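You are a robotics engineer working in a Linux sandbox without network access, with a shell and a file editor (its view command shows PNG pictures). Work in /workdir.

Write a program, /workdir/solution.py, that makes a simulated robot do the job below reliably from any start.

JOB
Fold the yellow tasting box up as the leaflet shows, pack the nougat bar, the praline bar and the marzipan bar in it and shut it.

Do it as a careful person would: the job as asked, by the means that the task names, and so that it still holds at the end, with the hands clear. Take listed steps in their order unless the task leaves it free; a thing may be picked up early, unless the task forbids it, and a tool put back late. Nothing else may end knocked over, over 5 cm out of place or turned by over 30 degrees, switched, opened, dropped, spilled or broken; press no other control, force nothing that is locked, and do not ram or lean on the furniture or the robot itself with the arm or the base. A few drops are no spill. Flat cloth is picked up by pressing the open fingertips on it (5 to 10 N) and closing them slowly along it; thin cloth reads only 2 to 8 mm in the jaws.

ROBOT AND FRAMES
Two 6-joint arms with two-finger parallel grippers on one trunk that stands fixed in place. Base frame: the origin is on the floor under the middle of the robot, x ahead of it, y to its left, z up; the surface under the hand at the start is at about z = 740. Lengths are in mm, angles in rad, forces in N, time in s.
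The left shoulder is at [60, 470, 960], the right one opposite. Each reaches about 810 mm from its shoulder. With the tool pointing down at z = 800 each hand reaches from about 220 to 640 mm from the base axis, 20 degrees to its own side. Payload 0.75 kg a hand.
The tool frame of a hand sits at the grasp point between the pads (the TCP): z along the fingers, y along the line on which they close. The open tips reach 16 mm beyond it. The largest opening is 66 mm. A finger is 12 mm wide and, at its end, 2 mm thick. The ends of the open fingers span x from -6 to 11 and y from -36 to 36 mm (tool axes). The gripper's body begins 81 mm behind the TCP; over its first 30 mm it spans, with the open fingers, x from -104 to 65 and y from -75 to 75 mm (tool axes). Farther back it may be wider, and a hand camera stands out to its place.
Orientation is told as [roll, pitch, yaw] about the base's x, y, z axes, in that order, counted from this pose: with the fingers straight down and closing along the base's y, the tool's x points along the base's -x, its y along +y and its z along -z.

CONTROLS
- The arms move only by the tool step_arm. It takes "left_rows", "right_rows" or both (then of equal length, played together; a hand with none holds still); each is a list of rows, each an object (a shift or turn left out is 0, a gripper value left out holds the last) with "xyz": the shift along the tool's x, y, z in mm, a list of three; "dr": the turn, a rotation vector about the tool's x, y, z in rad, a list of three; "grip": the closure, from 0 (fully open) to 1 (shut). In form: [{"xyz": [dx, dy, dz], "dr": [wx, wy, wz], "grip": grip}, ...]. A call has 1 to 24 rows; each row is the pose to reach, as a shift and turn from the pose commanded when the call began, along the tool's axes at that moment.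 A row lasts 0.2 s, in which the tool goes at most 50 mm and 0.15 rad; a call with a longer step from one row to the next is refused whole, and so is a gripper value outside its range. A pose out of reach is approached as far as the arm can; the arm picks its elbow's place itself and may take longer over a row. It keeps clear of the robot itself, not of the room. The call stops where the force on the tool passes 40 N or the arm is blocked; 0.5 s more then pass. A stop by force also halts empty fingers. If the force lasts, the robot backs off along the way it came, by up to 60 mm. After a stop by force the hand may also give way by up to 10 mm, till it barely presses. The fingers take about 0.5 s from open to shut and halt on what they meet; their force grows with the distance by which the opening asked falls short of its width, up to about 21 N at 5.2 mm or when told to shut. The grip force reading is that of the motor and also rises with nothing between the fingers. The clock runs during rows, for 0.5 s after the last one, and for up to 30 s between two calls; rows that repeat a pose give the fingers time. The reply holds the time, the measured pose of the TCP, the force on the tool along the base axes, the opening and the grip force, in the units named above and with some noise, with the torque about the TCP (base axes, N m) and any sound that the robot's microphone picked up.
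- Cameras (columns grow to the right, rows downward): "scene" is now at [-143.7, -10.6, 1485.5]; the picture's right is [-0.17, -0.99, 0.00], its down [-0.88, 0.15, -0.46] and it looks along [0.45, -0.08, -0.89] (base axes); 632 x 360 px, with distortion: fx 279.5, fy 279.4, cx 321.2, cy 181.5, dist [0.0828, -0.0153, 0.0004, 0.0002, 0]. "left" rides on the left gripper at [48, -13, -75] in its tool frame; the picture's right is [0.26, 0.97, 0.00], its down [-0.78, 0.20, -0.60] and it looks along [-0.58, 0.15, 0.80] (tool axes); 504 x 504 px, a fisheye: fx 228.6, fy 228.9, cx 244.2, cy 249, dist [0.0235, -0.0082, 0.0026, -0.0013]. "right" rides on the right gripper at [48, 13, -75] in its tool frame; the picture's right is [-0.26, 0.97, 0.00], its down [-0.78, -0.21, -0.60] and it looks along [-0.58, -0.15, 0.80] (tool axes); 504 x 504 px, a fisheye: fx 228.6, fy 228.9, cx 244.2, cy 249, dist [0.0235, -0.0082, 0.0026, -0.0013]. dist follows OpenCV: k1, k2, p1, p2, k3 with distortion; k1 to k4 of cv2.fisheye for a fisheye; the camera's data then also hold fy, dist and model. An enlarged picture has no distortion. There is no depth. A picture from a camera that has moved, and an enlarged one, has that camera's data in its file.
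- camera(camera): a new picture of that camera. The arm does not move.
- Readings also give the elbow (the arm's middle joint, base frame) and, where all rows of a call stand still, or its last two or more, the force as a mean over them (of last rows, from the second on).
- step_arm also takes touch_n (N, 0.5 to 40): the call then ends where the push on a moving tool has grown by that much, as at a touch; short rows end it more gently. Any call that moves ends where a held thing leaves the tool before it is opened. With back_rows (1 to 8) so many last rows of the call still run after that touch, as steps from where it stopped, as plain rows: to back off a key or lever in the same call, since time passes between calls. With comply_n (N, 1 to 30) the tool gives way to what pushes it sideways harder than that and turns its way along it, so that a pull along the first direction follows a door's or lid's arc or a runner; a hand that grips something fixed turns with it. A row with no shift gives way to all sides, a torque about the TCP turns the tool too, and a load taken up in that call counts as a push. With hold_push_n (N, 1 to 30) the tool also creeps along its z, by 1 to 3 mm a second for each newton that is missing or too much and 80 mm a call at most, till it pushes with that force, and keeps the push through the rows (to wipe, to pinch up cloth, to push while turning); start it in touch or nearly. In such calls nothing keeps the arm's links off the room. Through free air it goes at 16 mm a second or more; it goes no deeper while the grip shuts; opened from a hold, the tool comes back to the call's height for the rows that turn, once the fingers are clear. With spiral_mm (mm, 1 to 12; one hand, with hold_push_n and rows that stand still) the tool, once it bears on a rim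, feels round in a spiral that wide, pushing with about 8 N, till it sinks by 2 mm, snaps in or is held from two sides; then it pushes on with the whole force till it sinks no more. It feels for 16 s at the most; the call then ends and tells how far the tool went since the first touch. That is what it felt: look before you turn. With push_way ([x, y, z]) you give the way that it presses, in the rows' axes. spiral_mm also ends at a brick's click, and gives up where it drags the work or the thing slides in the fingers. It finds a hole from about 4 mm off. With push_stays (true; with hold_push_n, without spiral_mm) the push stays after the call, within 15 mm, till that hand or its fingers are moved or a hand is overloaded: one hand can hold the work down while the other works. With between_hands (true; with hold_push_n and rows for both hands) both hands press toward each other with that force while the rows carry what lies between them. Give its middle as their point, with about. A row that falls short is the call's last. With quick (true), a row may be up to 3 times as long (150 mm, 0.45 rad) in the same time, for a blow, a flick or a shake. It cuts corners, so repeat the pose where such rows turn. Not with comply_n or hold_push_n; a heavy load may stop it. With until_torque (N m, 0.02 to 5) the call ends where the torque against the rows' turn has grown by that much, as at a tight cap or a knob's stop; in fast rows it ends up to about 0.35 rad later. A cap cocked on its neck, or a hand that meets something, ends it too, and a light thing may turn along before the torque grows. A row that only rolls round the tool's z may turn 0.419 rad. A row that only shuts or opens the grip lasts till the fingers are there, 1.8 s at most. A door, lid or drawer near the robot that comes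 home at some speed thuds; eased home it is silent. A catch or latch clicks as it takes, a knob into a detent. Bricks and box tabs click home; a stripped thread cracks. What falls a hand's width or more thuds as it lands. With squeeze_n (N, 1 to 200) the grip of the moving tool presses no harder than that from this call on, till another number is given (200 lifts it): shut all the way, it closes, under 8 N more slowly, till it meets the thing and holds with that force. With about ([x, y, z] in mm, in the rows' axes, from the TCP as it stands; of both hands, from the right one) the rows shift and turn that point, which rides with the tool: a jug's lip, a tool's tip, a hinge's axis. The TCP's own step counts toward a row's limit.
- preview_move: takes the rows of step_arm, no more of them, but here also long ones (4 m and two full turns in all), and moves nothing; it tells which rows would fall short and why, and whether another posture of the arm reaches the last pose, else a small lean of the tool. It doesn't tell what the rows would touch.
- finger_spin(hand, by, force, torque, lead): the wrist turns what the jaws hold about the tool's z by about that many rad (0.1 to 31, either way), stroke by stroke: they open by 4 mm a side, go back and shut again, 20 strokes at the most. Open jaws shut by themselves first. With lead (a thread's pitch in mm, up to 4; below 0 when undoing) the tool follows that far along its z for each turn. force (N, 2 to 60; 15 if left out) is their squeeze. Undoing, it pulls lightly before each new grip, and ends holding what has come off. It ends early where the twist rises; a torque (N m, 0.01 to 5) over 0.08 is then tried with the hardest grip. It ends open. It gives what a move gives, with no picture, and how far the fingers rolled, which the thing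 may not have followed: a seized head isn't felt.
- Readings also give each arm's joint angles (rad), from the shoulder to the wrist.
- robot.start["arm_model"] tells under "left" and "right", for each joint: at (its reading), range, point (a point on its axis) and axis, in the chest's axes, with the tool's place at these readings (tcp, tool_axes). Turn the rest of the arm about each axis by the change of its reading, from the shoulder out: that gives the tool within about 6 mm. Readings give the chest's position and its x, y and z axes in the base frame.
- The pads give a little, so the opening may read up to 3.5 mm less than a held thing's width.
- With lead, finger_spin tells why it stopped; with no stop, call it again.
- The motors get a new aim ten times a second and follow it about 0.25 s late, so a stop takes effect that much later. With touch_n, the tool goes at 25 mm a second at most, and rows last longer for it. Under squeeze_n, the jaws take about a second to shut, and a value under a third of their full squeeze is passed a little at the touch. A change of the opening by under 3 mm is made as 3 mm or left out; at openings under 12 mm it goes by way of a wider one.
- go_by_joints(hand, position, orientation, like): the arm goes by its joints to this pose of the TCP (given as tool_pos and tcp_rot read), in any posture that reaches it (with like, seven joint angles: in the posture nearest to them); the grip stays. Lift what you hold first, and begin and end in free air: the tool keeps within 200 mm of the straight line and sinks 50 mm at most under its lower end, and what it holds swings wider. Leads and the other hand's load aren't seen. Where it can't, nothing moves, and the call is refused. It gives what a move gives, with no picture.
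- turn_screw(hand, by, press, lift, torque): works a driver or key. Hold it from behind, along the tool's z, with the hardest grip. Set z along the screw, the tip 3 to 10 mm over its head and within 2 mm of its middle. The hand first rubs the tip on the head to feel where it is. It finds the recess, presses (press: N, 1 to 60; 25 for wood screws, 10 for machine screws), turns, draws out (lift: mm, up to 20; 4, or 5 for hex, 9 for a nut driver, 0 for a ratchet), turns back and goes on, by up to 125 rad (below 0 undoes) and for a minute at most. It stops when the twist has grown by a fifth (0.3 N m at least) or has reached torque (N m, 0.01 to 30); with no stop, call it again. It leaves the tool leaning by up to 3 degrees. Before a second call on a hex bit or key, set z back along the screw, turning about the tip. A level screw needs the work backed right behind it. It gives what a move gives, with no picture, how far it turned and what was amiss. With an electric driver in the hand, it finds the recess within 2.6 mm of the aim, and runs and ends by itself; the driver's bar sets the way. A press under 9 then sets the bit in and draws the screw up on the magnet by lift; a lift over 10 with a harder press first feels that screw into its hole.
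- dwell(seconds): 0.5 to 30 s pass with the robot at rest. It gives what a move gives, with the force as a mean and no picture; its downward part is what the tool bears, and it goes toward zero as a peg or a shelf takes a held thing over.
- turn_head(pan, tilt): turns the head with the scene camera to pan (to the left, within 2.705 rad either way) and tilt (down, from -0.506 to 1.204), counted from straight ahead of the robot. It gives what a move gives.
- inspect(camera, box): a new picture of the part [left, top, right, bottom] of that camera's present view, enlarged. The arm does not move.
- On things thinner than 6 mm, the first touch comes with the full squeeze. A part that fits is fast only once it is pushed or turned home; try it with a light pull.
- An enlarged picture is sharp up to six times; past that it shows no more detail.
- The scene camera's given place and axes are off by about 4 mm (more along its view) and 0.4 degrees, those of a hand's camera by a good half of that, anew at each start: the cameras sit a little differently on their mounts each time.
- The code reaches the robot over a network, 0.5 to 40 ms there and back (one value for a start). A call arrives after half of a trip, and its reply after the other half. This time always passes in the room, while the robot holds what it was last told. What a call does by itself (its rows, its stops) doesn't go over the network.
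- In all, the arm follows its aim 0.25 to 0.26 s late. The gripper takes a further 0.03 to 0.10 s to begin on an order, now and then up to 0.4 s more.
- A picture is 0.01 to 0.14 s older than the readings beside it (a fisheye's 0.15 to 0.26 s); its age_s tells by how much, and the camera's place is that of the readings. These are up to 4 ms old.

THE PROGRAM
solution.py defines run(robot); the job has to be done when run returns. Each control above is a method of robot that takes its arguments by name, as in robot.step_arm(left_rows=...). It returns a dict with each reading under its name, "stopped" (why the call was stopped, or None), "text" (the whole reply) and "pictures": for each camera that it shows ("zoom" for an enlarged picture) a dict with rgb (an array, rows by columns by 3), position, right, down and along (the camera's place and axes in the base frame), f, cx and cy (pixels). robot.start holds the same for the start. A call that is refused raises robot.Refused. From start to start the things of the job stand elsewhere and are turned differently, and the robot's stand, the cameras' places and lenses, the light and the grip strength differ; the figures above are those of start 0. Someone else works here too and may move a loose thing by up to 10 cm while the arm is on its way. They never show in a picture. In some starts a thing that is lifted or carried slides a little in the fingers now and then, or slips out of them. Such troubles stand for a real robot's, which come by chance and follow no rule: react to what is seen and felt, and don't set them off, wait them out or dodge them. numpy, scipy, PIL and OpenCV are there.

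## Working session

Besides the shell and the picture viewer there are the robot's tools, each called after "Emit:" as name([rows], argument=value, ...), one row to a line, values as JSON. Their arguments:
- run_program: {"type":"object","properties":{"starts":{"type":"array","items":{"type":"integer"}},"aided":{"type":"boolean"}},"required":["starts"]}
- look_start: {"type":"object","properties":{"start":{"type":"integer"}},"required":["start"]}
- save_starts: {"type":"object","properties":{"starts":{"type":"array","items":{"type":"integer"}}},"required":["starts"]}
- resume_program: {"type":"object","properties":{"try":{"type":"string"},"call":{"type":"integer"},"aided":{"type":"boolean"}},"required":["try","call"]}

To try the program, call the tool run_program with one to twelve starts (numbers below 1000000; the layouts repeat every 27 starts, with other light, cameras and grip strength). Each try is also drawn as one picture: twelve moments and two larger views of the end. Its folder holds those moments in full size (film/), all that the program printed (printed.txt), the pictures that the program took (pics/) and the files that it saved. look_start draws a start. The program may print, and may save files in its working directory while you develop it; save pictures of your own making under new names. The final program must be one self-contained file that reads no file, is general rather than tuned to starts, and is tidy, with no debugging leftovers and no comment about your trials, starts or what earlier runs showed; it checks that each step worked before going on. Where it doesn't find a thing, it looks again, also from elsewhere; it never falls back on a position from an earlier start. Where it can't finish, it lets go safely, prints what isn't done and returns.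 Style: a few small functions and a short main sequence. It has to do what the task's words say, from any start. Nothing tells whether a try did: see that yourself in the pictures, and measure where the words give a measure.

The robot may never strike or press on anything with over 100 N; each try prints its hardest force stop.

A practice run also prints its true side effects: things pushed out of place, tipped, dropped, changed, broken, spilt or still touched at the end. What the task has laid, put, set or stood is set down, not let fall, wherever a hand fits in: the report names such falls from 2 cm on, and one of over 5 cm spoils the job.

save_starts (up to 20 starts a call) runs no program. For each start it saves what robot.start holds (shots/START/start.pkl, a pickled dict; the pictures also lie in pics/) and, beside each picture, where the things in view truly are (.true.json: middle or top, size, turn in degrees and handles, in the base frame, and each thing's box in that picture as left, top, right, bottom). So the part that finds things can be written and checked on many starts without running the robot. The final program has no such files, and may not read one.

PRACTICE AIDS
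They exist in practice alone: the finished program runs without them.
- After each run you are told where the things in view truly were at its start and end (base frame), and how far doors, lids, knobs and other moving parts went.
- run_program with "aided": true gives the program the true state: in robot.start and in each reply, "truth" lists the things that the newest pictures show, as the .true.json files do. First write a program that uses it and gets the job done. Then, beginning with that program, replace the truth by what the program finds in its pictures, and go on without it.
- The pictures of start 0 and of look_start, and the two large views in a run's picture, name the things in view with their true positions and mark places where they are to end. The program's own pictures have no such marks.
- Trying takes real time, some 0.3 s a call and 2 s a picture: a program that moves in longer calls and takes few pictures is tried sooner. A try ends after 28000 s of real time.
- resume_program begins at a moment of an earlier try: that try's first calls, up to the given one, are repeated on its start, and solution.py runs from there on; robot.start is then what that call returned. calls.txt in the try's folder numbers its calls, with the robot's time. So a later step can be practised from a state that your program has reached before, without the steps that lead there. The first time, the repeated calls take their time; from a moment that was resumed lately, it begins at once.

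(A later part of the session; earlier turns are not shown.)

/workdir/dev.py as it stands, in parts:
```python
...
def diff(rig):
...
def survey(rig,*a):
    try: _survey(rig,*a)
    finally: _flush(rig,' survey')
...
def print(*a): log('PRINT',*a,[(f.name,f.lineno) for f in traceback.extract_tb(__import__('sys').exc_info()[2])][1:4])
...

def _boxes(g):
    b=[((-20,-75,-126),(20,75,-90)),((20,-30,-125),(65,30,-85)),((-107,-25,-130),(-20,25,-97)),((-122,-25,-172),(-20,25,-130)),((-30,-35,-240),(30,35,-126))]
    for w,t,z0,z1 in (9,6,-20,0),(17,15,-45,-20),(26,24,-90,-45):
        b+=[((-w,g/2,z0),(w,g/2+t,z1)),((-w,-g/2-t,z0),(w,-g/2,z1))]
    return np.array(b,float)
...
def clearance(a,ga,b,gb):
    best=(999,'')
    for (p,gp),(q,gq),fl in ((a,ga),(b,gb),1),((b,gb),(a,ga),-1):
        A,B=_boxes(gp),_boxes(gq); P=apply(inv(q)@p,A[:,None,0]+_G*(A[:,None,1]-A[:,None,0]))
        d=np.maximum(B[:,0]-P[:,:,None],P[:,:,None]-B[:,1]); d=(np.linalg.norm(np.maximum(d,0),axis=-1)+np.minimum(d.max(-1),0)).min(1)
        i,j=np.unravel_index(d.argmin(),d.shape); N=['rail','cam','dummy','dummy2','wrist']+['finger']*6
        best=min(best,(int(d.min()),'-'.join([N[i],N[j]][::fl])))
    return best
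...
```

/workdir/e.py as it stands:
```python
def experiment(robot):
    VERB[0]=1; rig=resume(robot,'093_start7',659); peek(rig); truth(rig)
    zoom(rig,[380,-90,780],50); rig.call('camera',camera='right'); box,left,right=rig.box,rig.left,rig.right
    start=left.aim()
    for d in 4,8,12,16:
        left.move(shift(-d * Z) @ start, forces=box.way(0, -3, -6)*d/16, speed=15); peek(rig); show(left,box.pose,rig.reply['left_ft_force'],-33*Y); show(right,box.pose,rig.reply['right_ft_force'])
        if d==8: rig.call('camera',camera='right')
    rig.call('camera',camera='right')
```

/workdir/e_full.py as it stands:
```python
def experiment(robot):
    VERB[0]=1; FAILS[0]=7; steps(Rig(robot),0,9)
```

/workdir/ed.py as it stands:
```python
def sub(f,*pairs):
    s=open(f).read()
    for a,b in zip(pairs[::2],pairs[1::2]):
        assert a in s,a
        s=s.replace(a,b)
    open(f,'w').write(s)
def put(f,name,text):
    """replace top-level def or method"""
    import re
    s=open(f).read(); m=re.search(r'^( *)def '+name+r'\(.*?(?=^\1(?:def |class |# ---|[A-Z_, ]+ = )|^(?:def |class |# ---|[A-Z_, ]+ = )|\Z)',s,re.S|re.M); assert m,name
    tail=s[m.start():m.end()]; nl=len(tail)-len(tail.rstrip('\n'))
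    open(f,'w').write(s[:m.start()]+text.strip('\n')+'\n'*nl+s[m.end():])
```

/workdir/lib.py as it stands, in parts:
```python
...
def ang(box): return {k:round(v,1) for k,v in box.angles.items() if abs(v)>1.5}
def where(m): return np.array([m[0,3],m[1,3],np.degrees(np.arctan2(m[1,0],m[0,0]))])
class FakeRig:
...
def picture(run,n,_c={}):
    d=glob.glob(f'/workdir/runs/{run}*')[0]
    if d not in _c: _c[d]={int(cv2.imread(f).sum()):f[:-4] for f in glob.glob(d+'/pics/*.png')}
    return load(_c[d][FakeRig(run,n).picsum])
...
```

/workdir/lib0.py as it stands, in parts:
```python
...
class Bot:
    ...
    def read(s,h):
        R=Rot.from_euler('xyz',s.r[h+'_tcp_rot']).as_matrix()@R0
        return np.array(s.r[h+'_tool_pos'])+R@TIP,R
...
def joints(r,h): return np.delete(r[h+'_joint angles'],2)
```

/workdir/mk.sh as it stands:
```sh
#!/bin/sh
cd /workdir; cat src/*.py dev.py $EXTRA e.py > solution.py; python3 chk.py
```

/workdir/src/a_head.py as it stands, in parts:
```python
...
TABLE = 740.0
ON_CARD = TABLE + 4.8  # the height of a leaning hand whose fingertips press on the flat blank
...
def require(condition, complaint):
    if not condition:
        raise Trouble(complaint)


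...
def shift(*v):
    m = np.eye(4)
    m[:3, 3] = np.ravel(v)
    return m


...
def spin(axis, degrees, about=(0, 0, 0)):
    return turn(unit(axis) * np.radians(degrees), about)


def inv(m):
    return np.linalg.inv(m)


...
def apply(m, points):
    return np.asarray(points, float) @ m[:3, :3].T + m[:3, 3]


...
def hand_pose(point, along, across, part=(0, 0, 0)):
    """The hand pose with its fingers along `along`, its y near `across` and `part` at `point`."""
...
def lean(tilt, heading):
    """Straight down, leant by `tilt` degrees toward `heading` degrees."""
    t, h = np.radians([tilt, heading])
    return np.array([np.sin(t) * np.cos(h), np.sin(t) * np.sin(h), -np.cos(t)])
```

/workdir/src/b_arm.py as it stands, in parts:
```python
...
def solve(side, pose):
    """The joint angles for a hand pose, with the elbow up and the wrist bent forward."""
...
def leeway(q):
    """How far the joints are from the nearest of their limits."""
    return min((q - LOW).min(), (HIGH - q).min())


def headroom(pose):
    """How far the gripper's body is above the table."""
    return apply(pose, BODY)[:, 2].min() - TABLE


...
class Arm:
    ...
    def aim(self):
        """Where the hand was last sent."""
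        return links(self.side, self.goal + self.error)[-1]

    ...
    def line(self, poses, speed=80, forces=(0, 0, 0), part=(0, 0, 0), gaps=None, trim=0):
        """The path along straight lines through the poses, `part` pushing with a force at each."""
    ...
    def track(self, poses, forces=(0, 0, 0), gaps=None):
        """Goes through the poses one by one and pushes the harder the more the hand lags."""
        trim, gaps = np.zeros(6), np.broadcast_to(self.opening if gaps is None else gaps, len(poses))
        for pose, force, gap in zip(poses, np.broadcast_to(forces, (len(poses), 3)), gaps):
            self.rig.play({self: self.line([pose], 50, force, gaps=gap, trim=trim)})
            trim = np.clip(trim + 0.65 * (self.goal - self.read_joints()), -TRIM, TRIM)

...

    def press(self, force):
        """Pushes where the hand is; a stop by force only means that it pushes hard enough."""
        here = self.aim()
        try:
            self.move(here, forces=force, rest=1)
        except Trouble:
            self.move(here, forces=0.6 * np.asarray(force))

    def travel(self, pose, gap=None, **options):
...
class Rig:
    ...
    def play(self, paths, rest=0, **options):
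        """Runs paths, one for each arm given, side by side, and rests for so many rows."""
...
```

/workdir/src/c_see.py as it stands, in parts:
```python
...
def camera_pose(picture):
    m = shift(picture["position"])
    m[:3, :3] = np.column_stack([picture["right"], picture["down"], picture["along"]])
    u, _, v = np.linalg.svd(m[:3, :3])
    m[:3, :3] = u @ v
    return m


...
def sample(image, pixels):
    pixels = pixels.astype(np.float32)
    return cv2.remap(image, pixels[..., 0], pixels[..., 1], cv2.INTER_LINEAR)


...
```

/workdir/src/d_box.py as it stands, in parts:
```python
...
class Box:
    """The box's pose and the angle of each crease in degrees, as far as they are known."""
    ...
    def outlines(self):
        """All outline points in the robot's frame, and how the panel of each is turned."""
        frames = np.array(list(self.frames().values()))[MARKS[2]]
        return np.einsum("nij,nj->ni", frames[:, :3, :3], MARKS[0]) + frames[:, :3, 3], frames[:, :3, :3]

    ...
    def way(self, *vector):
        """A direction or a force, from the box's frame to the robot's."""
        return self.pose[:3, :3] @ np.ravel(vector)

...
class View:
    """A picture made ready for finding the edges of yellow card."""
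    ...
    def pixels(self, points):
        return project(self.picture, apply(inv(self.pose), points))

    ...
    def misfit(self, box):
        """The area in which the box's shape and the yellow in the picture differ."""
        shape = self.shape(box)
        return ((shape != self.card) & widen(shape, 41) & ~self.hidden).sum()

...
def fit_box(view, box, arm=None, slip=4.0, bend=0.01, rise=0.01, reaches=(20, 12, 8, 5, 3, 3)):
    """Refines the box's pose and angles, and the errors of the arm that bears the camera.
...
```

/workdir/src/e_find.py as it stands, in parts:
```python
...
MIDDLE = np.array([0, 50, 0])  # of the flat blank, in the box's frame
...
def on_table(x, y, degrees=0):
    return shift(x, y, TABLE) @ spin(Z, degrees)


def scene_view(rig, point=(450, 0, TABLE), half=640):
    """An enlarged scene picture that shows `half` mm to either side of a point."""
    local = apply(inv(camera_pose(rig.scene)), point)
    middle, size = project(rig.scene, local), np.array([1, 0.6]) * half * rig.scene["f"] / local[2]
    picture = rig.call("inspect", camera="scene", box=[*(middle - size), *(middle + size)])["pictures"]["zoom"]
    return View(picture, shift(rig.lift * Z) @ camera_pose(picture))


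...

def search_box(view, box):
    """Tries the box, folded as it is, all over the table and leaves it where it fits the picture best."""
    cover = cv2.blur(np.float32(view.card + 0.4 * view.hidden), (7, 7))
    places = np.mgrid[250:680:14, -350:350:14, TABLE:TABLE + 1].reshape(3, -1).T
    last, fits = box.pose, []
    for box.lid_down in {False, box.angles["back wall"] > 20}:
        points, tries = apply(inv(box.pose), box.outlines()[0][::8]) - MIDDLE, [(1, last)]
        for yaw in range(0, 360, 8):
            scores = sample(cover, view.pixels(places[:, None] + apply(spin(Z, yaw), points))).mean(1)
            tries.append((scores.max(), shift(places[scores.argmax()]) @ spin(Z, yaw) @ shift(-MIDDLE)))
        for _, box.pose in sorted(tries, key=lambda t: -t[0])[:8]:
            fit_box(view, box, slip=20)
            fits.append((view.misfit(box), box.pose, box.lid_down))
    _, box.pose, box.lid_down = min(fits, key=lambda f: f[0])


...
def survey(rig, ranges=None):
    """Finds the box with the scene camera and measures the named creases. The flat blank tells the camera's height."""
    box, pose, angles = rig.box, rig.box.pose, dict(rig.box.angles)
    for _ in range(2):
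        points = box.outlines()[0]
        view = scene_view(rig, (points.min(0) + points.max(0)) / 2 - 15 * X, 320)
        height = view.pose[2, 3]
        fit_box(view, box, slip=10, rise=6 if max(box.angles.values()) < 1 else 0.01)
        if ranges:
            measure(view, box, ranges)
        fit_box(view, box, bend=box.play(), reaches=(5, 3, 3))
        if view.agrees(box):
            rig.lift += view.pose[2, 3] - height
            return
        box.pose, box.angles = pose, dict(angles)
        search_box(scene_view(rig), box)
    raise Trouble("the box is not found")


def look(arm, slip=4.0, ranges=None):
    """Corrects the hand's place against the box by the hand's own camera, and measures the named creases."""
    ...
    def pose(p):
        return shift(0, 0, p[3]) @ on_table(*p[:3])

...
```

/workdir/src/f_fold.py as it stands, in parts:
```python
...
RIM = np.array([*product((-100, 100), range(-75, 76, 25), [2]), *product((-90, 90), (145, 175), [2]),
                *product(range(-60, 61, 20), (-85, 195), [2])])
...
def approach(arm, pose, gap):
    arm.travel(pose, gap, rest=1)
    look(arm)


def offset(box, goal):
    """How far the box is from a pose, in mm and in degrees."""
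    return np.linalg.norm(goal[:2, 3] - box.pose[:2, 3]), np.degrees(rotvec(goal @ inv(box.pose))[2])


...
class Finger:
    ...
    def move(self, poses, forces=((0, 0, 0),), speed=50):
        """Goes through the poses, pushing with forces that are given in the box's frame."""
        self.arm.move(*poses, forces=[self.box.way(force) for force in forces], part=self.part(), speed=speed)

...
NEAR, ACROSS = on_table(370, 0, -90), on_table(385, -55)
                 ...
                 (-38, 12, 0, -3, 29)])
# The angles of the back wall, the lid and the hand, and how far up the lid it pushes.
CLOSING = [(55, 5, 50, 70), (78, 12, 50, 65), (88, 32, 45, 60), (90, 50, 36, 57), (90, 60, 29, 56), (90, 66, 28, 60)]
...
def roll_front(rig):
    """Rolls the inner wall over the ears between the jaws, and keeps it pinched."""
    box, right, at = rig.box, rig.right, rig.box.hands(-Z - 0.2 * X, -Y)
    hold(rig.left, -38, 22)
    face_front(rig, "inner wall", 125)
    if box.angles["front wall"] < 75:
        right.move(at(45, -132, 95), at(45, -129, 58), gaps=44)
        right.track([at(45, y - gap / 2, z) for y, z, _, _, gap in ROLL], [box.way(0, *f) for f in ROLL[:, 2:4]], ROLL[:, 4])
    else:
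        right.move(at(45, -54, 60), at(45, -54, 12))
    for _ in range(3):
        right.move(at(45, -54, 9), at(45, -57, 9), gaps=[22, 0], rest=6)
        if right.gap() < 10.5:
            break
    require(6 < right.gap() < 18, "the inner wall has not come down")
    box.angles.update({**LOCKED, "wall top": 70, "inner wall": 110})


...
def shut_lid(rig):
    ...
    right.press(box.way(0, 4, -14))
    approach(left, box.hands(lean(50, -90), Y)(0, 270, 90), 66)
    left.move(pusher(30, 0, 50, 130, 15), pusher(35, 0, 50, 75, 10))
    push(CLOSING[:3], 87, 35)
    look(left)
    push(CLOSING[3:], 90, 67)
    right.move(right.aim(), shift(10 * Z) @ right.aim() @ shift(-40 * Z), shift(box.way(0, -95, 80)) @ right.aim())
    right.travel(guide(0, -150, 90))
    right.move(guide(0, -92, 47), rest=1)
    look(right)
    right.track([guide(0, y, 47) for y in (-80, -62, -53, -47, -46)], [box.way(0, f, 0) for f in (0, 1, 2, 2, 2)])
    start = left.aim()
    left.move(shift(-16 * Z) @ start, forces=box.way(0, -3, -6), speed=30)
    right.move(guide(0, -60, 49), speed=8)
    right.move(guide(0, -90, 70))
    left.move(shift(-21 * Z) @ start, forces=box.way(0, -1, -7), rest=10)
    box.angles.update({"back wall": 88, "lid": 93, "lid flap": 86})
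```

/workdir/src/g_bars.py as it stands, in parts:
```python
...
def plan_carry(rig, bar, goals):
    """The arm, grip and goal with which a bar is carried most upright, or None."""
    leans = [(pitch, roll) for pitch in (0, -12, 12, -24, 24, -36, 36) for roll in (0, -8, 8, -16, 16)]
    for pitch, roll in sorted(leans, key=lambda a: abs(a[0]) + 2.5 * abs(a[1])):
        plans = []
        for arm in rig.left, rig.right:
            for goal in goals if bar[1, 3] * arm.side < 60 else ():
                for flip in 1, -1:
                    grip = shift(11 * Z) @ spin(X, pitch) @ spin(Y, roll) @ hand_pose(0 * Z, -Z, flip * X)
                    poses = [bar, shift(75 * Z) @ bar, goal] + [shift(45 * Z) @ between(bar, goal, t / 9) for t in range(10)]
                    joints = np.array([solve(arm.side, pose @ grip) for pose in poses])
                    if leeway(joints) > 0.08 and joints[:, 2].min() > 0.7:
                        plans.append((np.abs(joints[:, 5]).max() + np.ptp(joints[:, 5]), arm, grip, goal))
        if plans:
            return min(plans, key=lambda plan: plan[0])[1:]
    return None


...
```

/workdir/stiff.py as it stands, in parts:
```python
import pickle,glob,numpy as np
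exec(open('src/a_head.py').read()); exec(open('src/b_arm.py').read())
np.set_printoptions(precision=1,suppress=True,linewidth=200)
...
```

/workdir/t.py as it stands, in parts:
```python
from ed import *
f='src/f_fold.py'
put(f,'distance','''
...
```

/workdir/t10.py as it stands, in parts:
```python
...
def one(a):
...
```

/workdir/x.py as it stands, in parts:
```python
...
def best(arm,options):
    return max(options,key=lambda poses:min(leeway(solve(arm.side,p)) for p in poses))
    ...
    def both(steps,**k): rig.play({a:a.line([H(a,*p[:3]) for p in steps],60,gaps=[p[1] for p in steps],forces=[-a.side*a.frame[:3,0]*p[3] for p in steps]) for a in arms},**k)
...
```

```bash
cd /workdir; python3 - <<'E'
from ed import *
F='src/f_fold.py'
sub(F,'''    right.move(guide(0, -92, 47), rest=1)
    look(right)
    right.track([guide(0, y, 47) for y in (-80, -62, -53, -47, -46)], [box.way(0, f, 0) for f in (0, 1, 2, 2, 2)])
    start = left.aim()
    left.move(shift(-16 * Z) @ start, forces=box.way(0, -3, -6), speed=30)
''','''    right.move(guide(0, -92, 53), rest=1)
    look(right)
    right.track([guide(0, y, z) for y, z in GUIDING[:, :2]], [box.way(0, *force) for force in GUIDING[:, 2:]])
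    start = left.aim()
    left.press(box.way(0, -3, -6), 16)
''','''# The angles of the back wall, the lid''','''# While the shut fingers guide the flap in: their tips' y and z and their push along both.
GUIDING = np.array([(-80, 53, 0, 0), (-64, 53, 2, 1), (-54, 51, 2.5, 1), (-47, 49, 2, 0.5), (-46, 48, 2, 0)])
# The angles of the back wall, the lid''')
sub('src/b_arm.py','''    def press(self, force):
        """Pushes where the hand is; a stop by force only means that it pushes hard enough."""
        here = self.aim()
        try:
            self.move(here, forces=force, rest=1)
        except Trouble:
            self.move(here, forces=0.6 * np.asarray(force))
''','''    def press(self, force, depth=0):
        """Pushes where the hand is, or so much lower; a stop by force only means that less will do."""
        here = self.aim()
        try:
            self.move(shift(-depth * Z) @ here, forces=force, speed=40, rest=1)
        except Trouble:
            self.move(shift(-0.6 * depth * Z) @ here, forces=0.6 * force, speed=40)
''')
E='src/e_find.py'
put(E,'search_box','''def search_box(view, box, ranges=None):
    """Tries the box all over the table, folded as it may be, and leaves it as it fits the picture best."""
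    cover = cv2.blur(np.float32(view.card + 0.4 * view.hidden), (7, 7))
    places = np.mgrid[250:680:14, -350:350:14, TABLE:TABLE + 1].reshape(3, -1).T
    shapes = [(lid_down, box.angles) for lid_down in {False, box.angles["back wall"] > 20}]
    for share in (0.1, 0.4, 0.65, 0.9) if ranges else ():
        shapes.append((False, {**box.angles, **{name: r[int(share * len(r))] for name, r in ranges.items()}}))
    last, fits = box.pose, []
    for box.lid_down, box.angles in shapes:
        points, tries = apply(inv(box.pose), box.outlines()[0][::8]) - MIDDLE, [(1, last)]
        for yaw in range(0, 360, 8):
            scores = sample(cover, view.pixels(places[:, None] + apply(spin(Z, yaw), points))).mean(1)
            tries.append((scores.max(), shift(places[scores.argmax()]) @ spin(Z, yaw) @ shift(-MIDDLE)))
        for _, box.pose in sorted(tries, key=lambda t: -t[0])[:8]:
            fit_box(view, box, slip=20)
            about_face = box.pose[:3, 0] @ last[:3, 0] < 0
            fits.append((view.misfit(box) * (1 + 0.4 * about_face), box.pose, box.lid_down, box.angles))
    _, box.pose, box.lid_down, box.angles = min(fits, key=lambda f: f[0])
''')
sub(E,'        search_box(scene_view(rig), box)\n    raise','        search_box(scene_view(rig), box, ranges)\n    raise','    for _ in range(2):\n        points = box.outlines','    for _ in range(3):\n        points = box.outlines')
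E
cp e_full.py e.py; ./mk.sh; for k in 2 11 7; do (python3 mock.py $k 2>&1 | tail -3 | cut -c1-700); done; cat lib.py | head -30
```

```text
#508 MARK after 8 shut t 750.0000000000011 real 26
#533 MARK after 8 shut t 779.6000000000005 real 27
#517 MARK after 8 shut t 767.6000000000009 real 25
import glob,json,pickle,sys,copy,time
for _f in sorted(glob.glob('/workdir/src/*.py')): exec(compile(open(_f).read(),_f,'exec'))
np.set_printoptions(precision=1,suppress=True,linewidth=200)
def load(f):
    P=json.load(open(f+'.json')); P['rgb']=cv2.imread(f+'.png')[:,:,::-1].copy(); return P
def draw(view,m,s=1):
    im=cv2.resize(view.picture['rgb'],None,fx=s,fy=s)
    for p,g in zip(m.pixels,m.good): cv2.circle(im,tuple(int(round(v)) for v in (p+.5)*s-.5),1,(0,0,255) if g else (255,0,0),-1)
    return im
def save(ims,cols=2,name='m.png'):
    h=max(i.shape[0] for i in ims); w=max(i.shape[1] for i in ims)
    ims=[np.pad(i,((0,h-i.shape[0]),(0,w-i.shape[1]),(0,0))) for i in ims]; ims+=[ims[0]*0]*(-len(ims)%cols)
    cv2.imwrite(name,np.vstack([np.hstack(ims[i:i+cols]) for i in range(0,len(ims),cols)])[:,:,::-1])
def ang(box): return {k:round(v,1) for k,v in box.angles.items() if abs(v)>1.5}
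def where(m): return np.array([m[0,3],m[1,3],np.degrees(np.arctan2(m[1,0],m[0,0]))])
class FakeRig:
    def __init__(s,run,n):
        st,arms,s.reply=pickle.load(open(glob.glob(f'/workdir/runs/{run}*/state.pkl')[0],'rb'))[n]
        s.__dict__.update(st)
        if isinstance(st.get('box'),dict): s.box=Box.__new__(Box); s.box.lid_down=False; s.box.locked=st['box']['angles']['inner wall']>75; s.box.__dict__.update(st['box'])
        for nm,d in zip(('left','right'),arms):
            a=Arm.__new__(Arm); a.__dict__.update(d); a.rig=s; setattr(s,nm,a)
def picture(run,n,_c={}):
    d=glob.glob(f'/workdir/runs/{run}*')[0]
    if d not in _c: _c[d]={int(cv2.imread(f).sum()):f[:-4] for f in glob.glob(d+'/pics/*.png')}
    return load(_c[d][FakeRig(run,n).picsum])
def true_angles(r):
    T=r.truth; T=T['things'] if isinstance(T,dict) else T
    return {t['name'].replace('yellow tasting box','').strip():t['now'] for t in T if 'now' in t}
def looks(d,acts,kind):
```

```bash
cd /workdir; cat > t25.py <<'E'
from lib import *
import lib
r=FakeRig('093_start7',670); P=[picture('093_start7',n) for n in (671,672,673)]
def sv(rig,point=None,half=640):
    p=P[1] if half==640 else P[0]; return View(p,shift(rig.lift*Z)@camera_pose(p))
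lib.scene_view=sv; t=time.time()
try: survey(r,{"back wall": range(40, 91, 5), "lid": range(15, 101, 5)})
except Trouble as e: print(e)
print(where(r.box.pose),ang(r.box),time.time()-t)
src=open('dev.py').read(); exec(src[src.index('def _boxes'):src.index('_play=')])
rng=np.random.default_rng(0); bad=[]
for i in range(400):
    mid=np.array([rng.uniform(370,540),rng.uniform(-200,200)]) if i%2 else rng.normal([420,0],25); B=on_table(*mid,rng.uniform(-180,180))@shift(-MIDDLE); box=Box(B)
    step = apply(NEAR, MIDDLE) - apply(box.pose, MIDDLE)
    angle = np.clip(offset(box, NEAR)[1], -65, 65) * (np.linalg.norm(step) < 60)
    shares = np.linspace(0, 1, 3 + int(np.linalg.norm(step) / 12 + abs(angle) / 5))
    ways = [shift(t * step) @ box.pose @ spin(Z, t * angle, MIDDLE) for t in shares]
    points = np.array([apply(way, RIM) for way in ways]); T=[]; lw=9; el=9; mx=999; j=0
    for side in -1,1:
        stretch = np.linalg.norm(points[..., :2] - [280, -550 * side], axis=2)
        best = (stretch + 3 * np.maximum(abs(points[..., 0] - 395) - 80, 0)).max(0).argmin()
        tr=[shift(point) @ spin(Z, (t - 0.5) * angle) @ hand_pose(0 * Z, lean(23, 90 * side), Y) for t, point in zip(shares, points[:, best])]
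        q=np.array([solve(side,p) for p in [shift(55*Z)@tr[0]]+tr+[shift(90*Z)@tr[-1]]]); lw=min(lw,leeway(q)); el=min(el,q[:,2].min()); mx=min(mx,points[:,best,0].min()); T.append(tr); j=max(j,abs(np.diff(q[1:-1],axis=0)).max())
    c=min(clearance(a,0,b,0)[0] for a,b in list(zip(*T))[::3])
    bad.append((lw,el,mx,c,j,*mid,angle))
bad=np.array(bad); np.set_printoptions(precision=2)
for k in range(4): print(bad[bad[:,k].argsort()[[0,4,12]]])
print(bad[:,4].max())
E
python3 t25.py
```

```text
[389.8 -86.3  -0.5] {'front wall': np.float64(89.0), 'wall top': np.float64(88.0), 'inner wall': np.float64(91.0), 'back wall': np.float64(50.5), 'lid': np.float64(40.8), 'lid flap': np.float64(63.5), 'right side': np.float64(89.0), 'right front ear': np.float64(89.0), 'right back ear': np.float64(83.6), 'right lid wing': np.float64(95.1), 'left side': np.float64(89.0), 'left front ear': np.float64(89.0), 'left back ear': np.float64(82.9), 'left lid wing': np.float64(92.9)} 6.0669333934783936
[[  -0.22    0.23  347.5   147.      0.35  539.2   143.37   -0.  ]
 [  -0.22    0.23  309.24  114.      0.24  534.98 -171.44    0.  ]
 [  -0.05    0.56  397.51  221.      0.15  500.53 -192.96    0.  ]]
[[  -0.22    0.23  347.5   147.      0.35  539.2   143.37   -0.  ]
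 [  -0.22    0.23  338.72  130.      0.23  467.14 -197.44    0.  ]
 [  -0.01    0.64  342.92  208.      0.14  516.82  192.48    0.  ]]
[[ -0.06   1.22 278.94 204.     0.58 395.84  35.98 -65.  ]
 [  0.26   1.43 285.81 108.     0.06 489.27 -82.43   0.  ]
 [ -0.03   1.23 292.89 212.     0.43 402.73 -36.17  65.  ]]
[[   0.07    0.81  285.09  107.      0.11  530.13 -155.26    0.  ]
 [   0.24    1.16  296.01  112.      0.07  509.88 -128.37   -0.  ]
 [   0.27    1.81  320.    131.      0.03  432.57   24.74   -5.81]]
0.5844205174425765
```

```bash
cd /workdir; python3 - <<'E'
from ed import *
F='src/f_fold.py'
put(F,'shove','''def follow_rim(arm, ways, angle):
    """The place on the moving blank's rim that suits the arm best and the hand's poses on it, or None."""
    points = np.array([apply(way, RIM) for way in ways])
    stretch = np.linalg.norm(points[..., :2] - [280, -550 * arm.side], axis=2)
    for best in (stretch + 3 * np.maximum(abs(points[..., 0] - 395) - 80, 0)).max(0).argsort()[:6]:
        poses = [shift(point) @ spin(Z, a + 10 * arm.side) @ hand_pose(0 * Z, lean(23, 90 * arm.side), Y)
                 for point, a in zip(points[:, best], np.linspace(-angle / 2, angle / 2, len(ways)))]
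        if within_reach(np.array([solve(arm.side, pose) for pose in poses])):
            return RIM[best], poses
    return None


def shove(rig, goal):
    """Slides the flat blank to a pose under the fingertips, turning it 65 degrees at most.

    The height at which they touch it corrects each camera's distance from its fingertips.
    """
    box, paths = rig.box, {}
    step = apply(goal, MIDDLE) - apply(box.pose, MIDDLE)
    angle = np.clip(offset(box, goal)[1], -65, 65) * (np.linalg.norm(step) < 60)
    ways = [shift(t * step) @ box.pose @ spin(Z, t * angle, MIDDLE)
            for t in np.linspace(0, 1, 3 + int(np.linalg.norm(step) / 12 + abs(angle) / 5))]
    tracks = {arm: track for arm in rig.arms if (track := follow_rim(arm, ways, angle))}
    require(tracks, "the blank is out of reach")
    for arm, (spot, poses) in tracks.items():
        approach(arm, shift(55 * Z) @ poses[0], 0)
        poses[0][:3, 3] = apply(box.pose, spot)
    rig.play({arm: arm.line([shift(9 * Z) @ poses[0]]) for arm, (_, poses) in tracks.items()})
    rig.play({arm: arm.line(poses[:1], 25, -11 * Z) for arm, (_, poses) in tracks.items()})
    for arm, (_, poses) in tracks.items():
        arm.mount[:3, 3] *= 1 + 0.006 * np.clip(arm.pose()[2, 3] - ON_CARD, -8, 8)
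        steps = np.diff(poses, axis=0)[:, :3, 3]
        paths[arm] = [arm.line([pose], forces=2.5 * step / (np.linalg.norm(step) + 2) - 11 * Z)[-1]
                      for pose, step in zip(poses[1:], steps)]
    rig.play(paths)
    box.pose = ways[-1]
''')
sub('src/b_arm.py','''def headroom(pose):''','''def within_reach(joints):
    """Whether postures leave room for corrections: no joint is near a limit and the elbow stays bent."""
    return leeway(joints) > 0.08 and joints[:, 2].min() > 0.7


def headroom(pose):''')
sub('src/g_bars.py','if leeway(joints) > 0.08 and joints[:, 2].min() > 0.7:','if within_reach(joints):')
E
cat > t25.py <<'E'
from lib import *
src=open('dev.py').read(); exec(src[src.index('def _boxes'):src.index('_play=')])
rng=np.random.default_rng(0); bad=[]; one=[]
for i in range(600):
    mid=np.array([rng.uniform(370,540),rng.uniform(-200,200)]) if i%2 else rng.normal([420,0],25); B=on_table(*mid,rng.uniform(-180,180))@shift(-MIDDLE); box=Box(B)
    step = apply(NEAR, MIDDLE) - apply(box.pose, MIDDLE)
    angle = np.clip(offset(box, NEAR)[1], -65, 65) * (np.linalg.norm(step) < 60)
    ways = [shift(t * step) @ box.pose @ spin(Z, t * angle, MIDDLE) for t in np.linspace(0, 1, 3 + int(np.linalg.norm(step) / 12 + abs(angle) / 5))]
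    T=[follow_rim(SimpleNamespace(side=s),ways,angle) for s in(-1,1)]
    if None in T: one.append((T.count(None),*mid.round(),round(angle))); continue
    c=min(clearance(a,0,b,0)[0] for a,b in list(zip(T[0][1],T[1][1]))[::3])
    bad.append((c,min(p[0,3] for t in T for p in t[1]),min(leeway(solve(s,shift(h*Z)@t[1][k])) for s,t in zip((-1,1),T) for h,k in((55,0),(90,-1))),*mid,angle))
bad=np.array(bad); np.set_printoptions(precision=2)
for k in range(3): print(bad[bad[:,k].argsort()[[0,4]]])
print(np.array(one).astype(int).tolist())
E
python3 t25.py; python3 --version
```

```text
[[ -6.   315.38   0.37 384.41  32.76 -65.  ]
 [ 25.   311.62   0.31 395.84  35.98 -65.  ]]
[[174.   270.48   0.23 385.54  -3.72  65.  ]
 [213.   280.61   0.23 396.36  13.24  65.  ]]
[[185.   375.15   0.17 434.46 159.77  -0.  ]
 [214.   350.75   0.18 415.   132.28   0.  ]]
[[1, 528, -154, 0], [1, 517, 192, 0], [1, 471, 139, 0], [1, 533, 170, 0], [1, 467, -197, 0], [1, 493, -165, 0], [1, 500, 166, 0], [1, 531, -135, 0], [1, 522, -181, 0], [1, 373, -5, 65], [1, 515, 156, 0], [1, 535, -171, 0], [1, 532, -188, 0], [1, 539, 168, 0], [1, 539, 143, 0], [1, 501, -194, 0], [1, 526, -141, 0], [1, 466, -172, 0], [1, 530, -155, 0], [1, 501, -193, 0], [1, 462, -196, 0], [1, 504, 168, 0], [1, 529, -175, 0], [1, 536, -168, 0], [1, 495, 175, 0], [1, 534, -186, 0], [1, 488, 161, 0], [1, 540, -168, 0], [1, 499, -141, 0], [1, 531, -127, 0], [1, 487, 196, 0], [1, 437, 170, 0], [1, 529, 144, 0], [1, 429, -197, 0], [1, 522, -166, 0], [1, 432, 176, 0], [1, 487, -133, 0], [1, 531, 172, 0]]
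Python 3.13.15
```

```bash
cd /workdir; python3 - <<'E'
from ed import *
sub('src/f_fold.py','spin(Z, a + 10 * arm.side)','spin(Z, a + abs(angle) / 3 * arm.side)')
E
python3 t25.py | cut -c1-200; ./mk.sh; python3 mock.py 7 | tail -2 | cut -c1-400
```

```text
[[  12.    307.18    0.29  361.87   -5.47  -65.  ]
 [ 112.    296.01    0.34  509.88 -128.37   -0.  ]]
[[216.   254.8    0.24 377.79 -10.78 -65.  ]
 [215.   267.     0.23 380.59   3.68 -65.  ]]
[[ 162.    333.52    0.17  522.1  -180.69    0.  ]
 [ 189.    374.39    0.17  431.69  175.79   -0.  ]]
[[1, 517, 192, 0], [1, 533, 170, 0], [1, 467, -197, 0], [1, 493, -165, 0], [1, 500, 166, 0], [1, 531, -135, 0], [1, 515, 156, 0], [1, 535, -171, 0], [1, 532, -188, 0], [1, 539, 143, 0], [1, 501, -194,
#520 MARK after 8 shut t 771.100000000001 real 28
```

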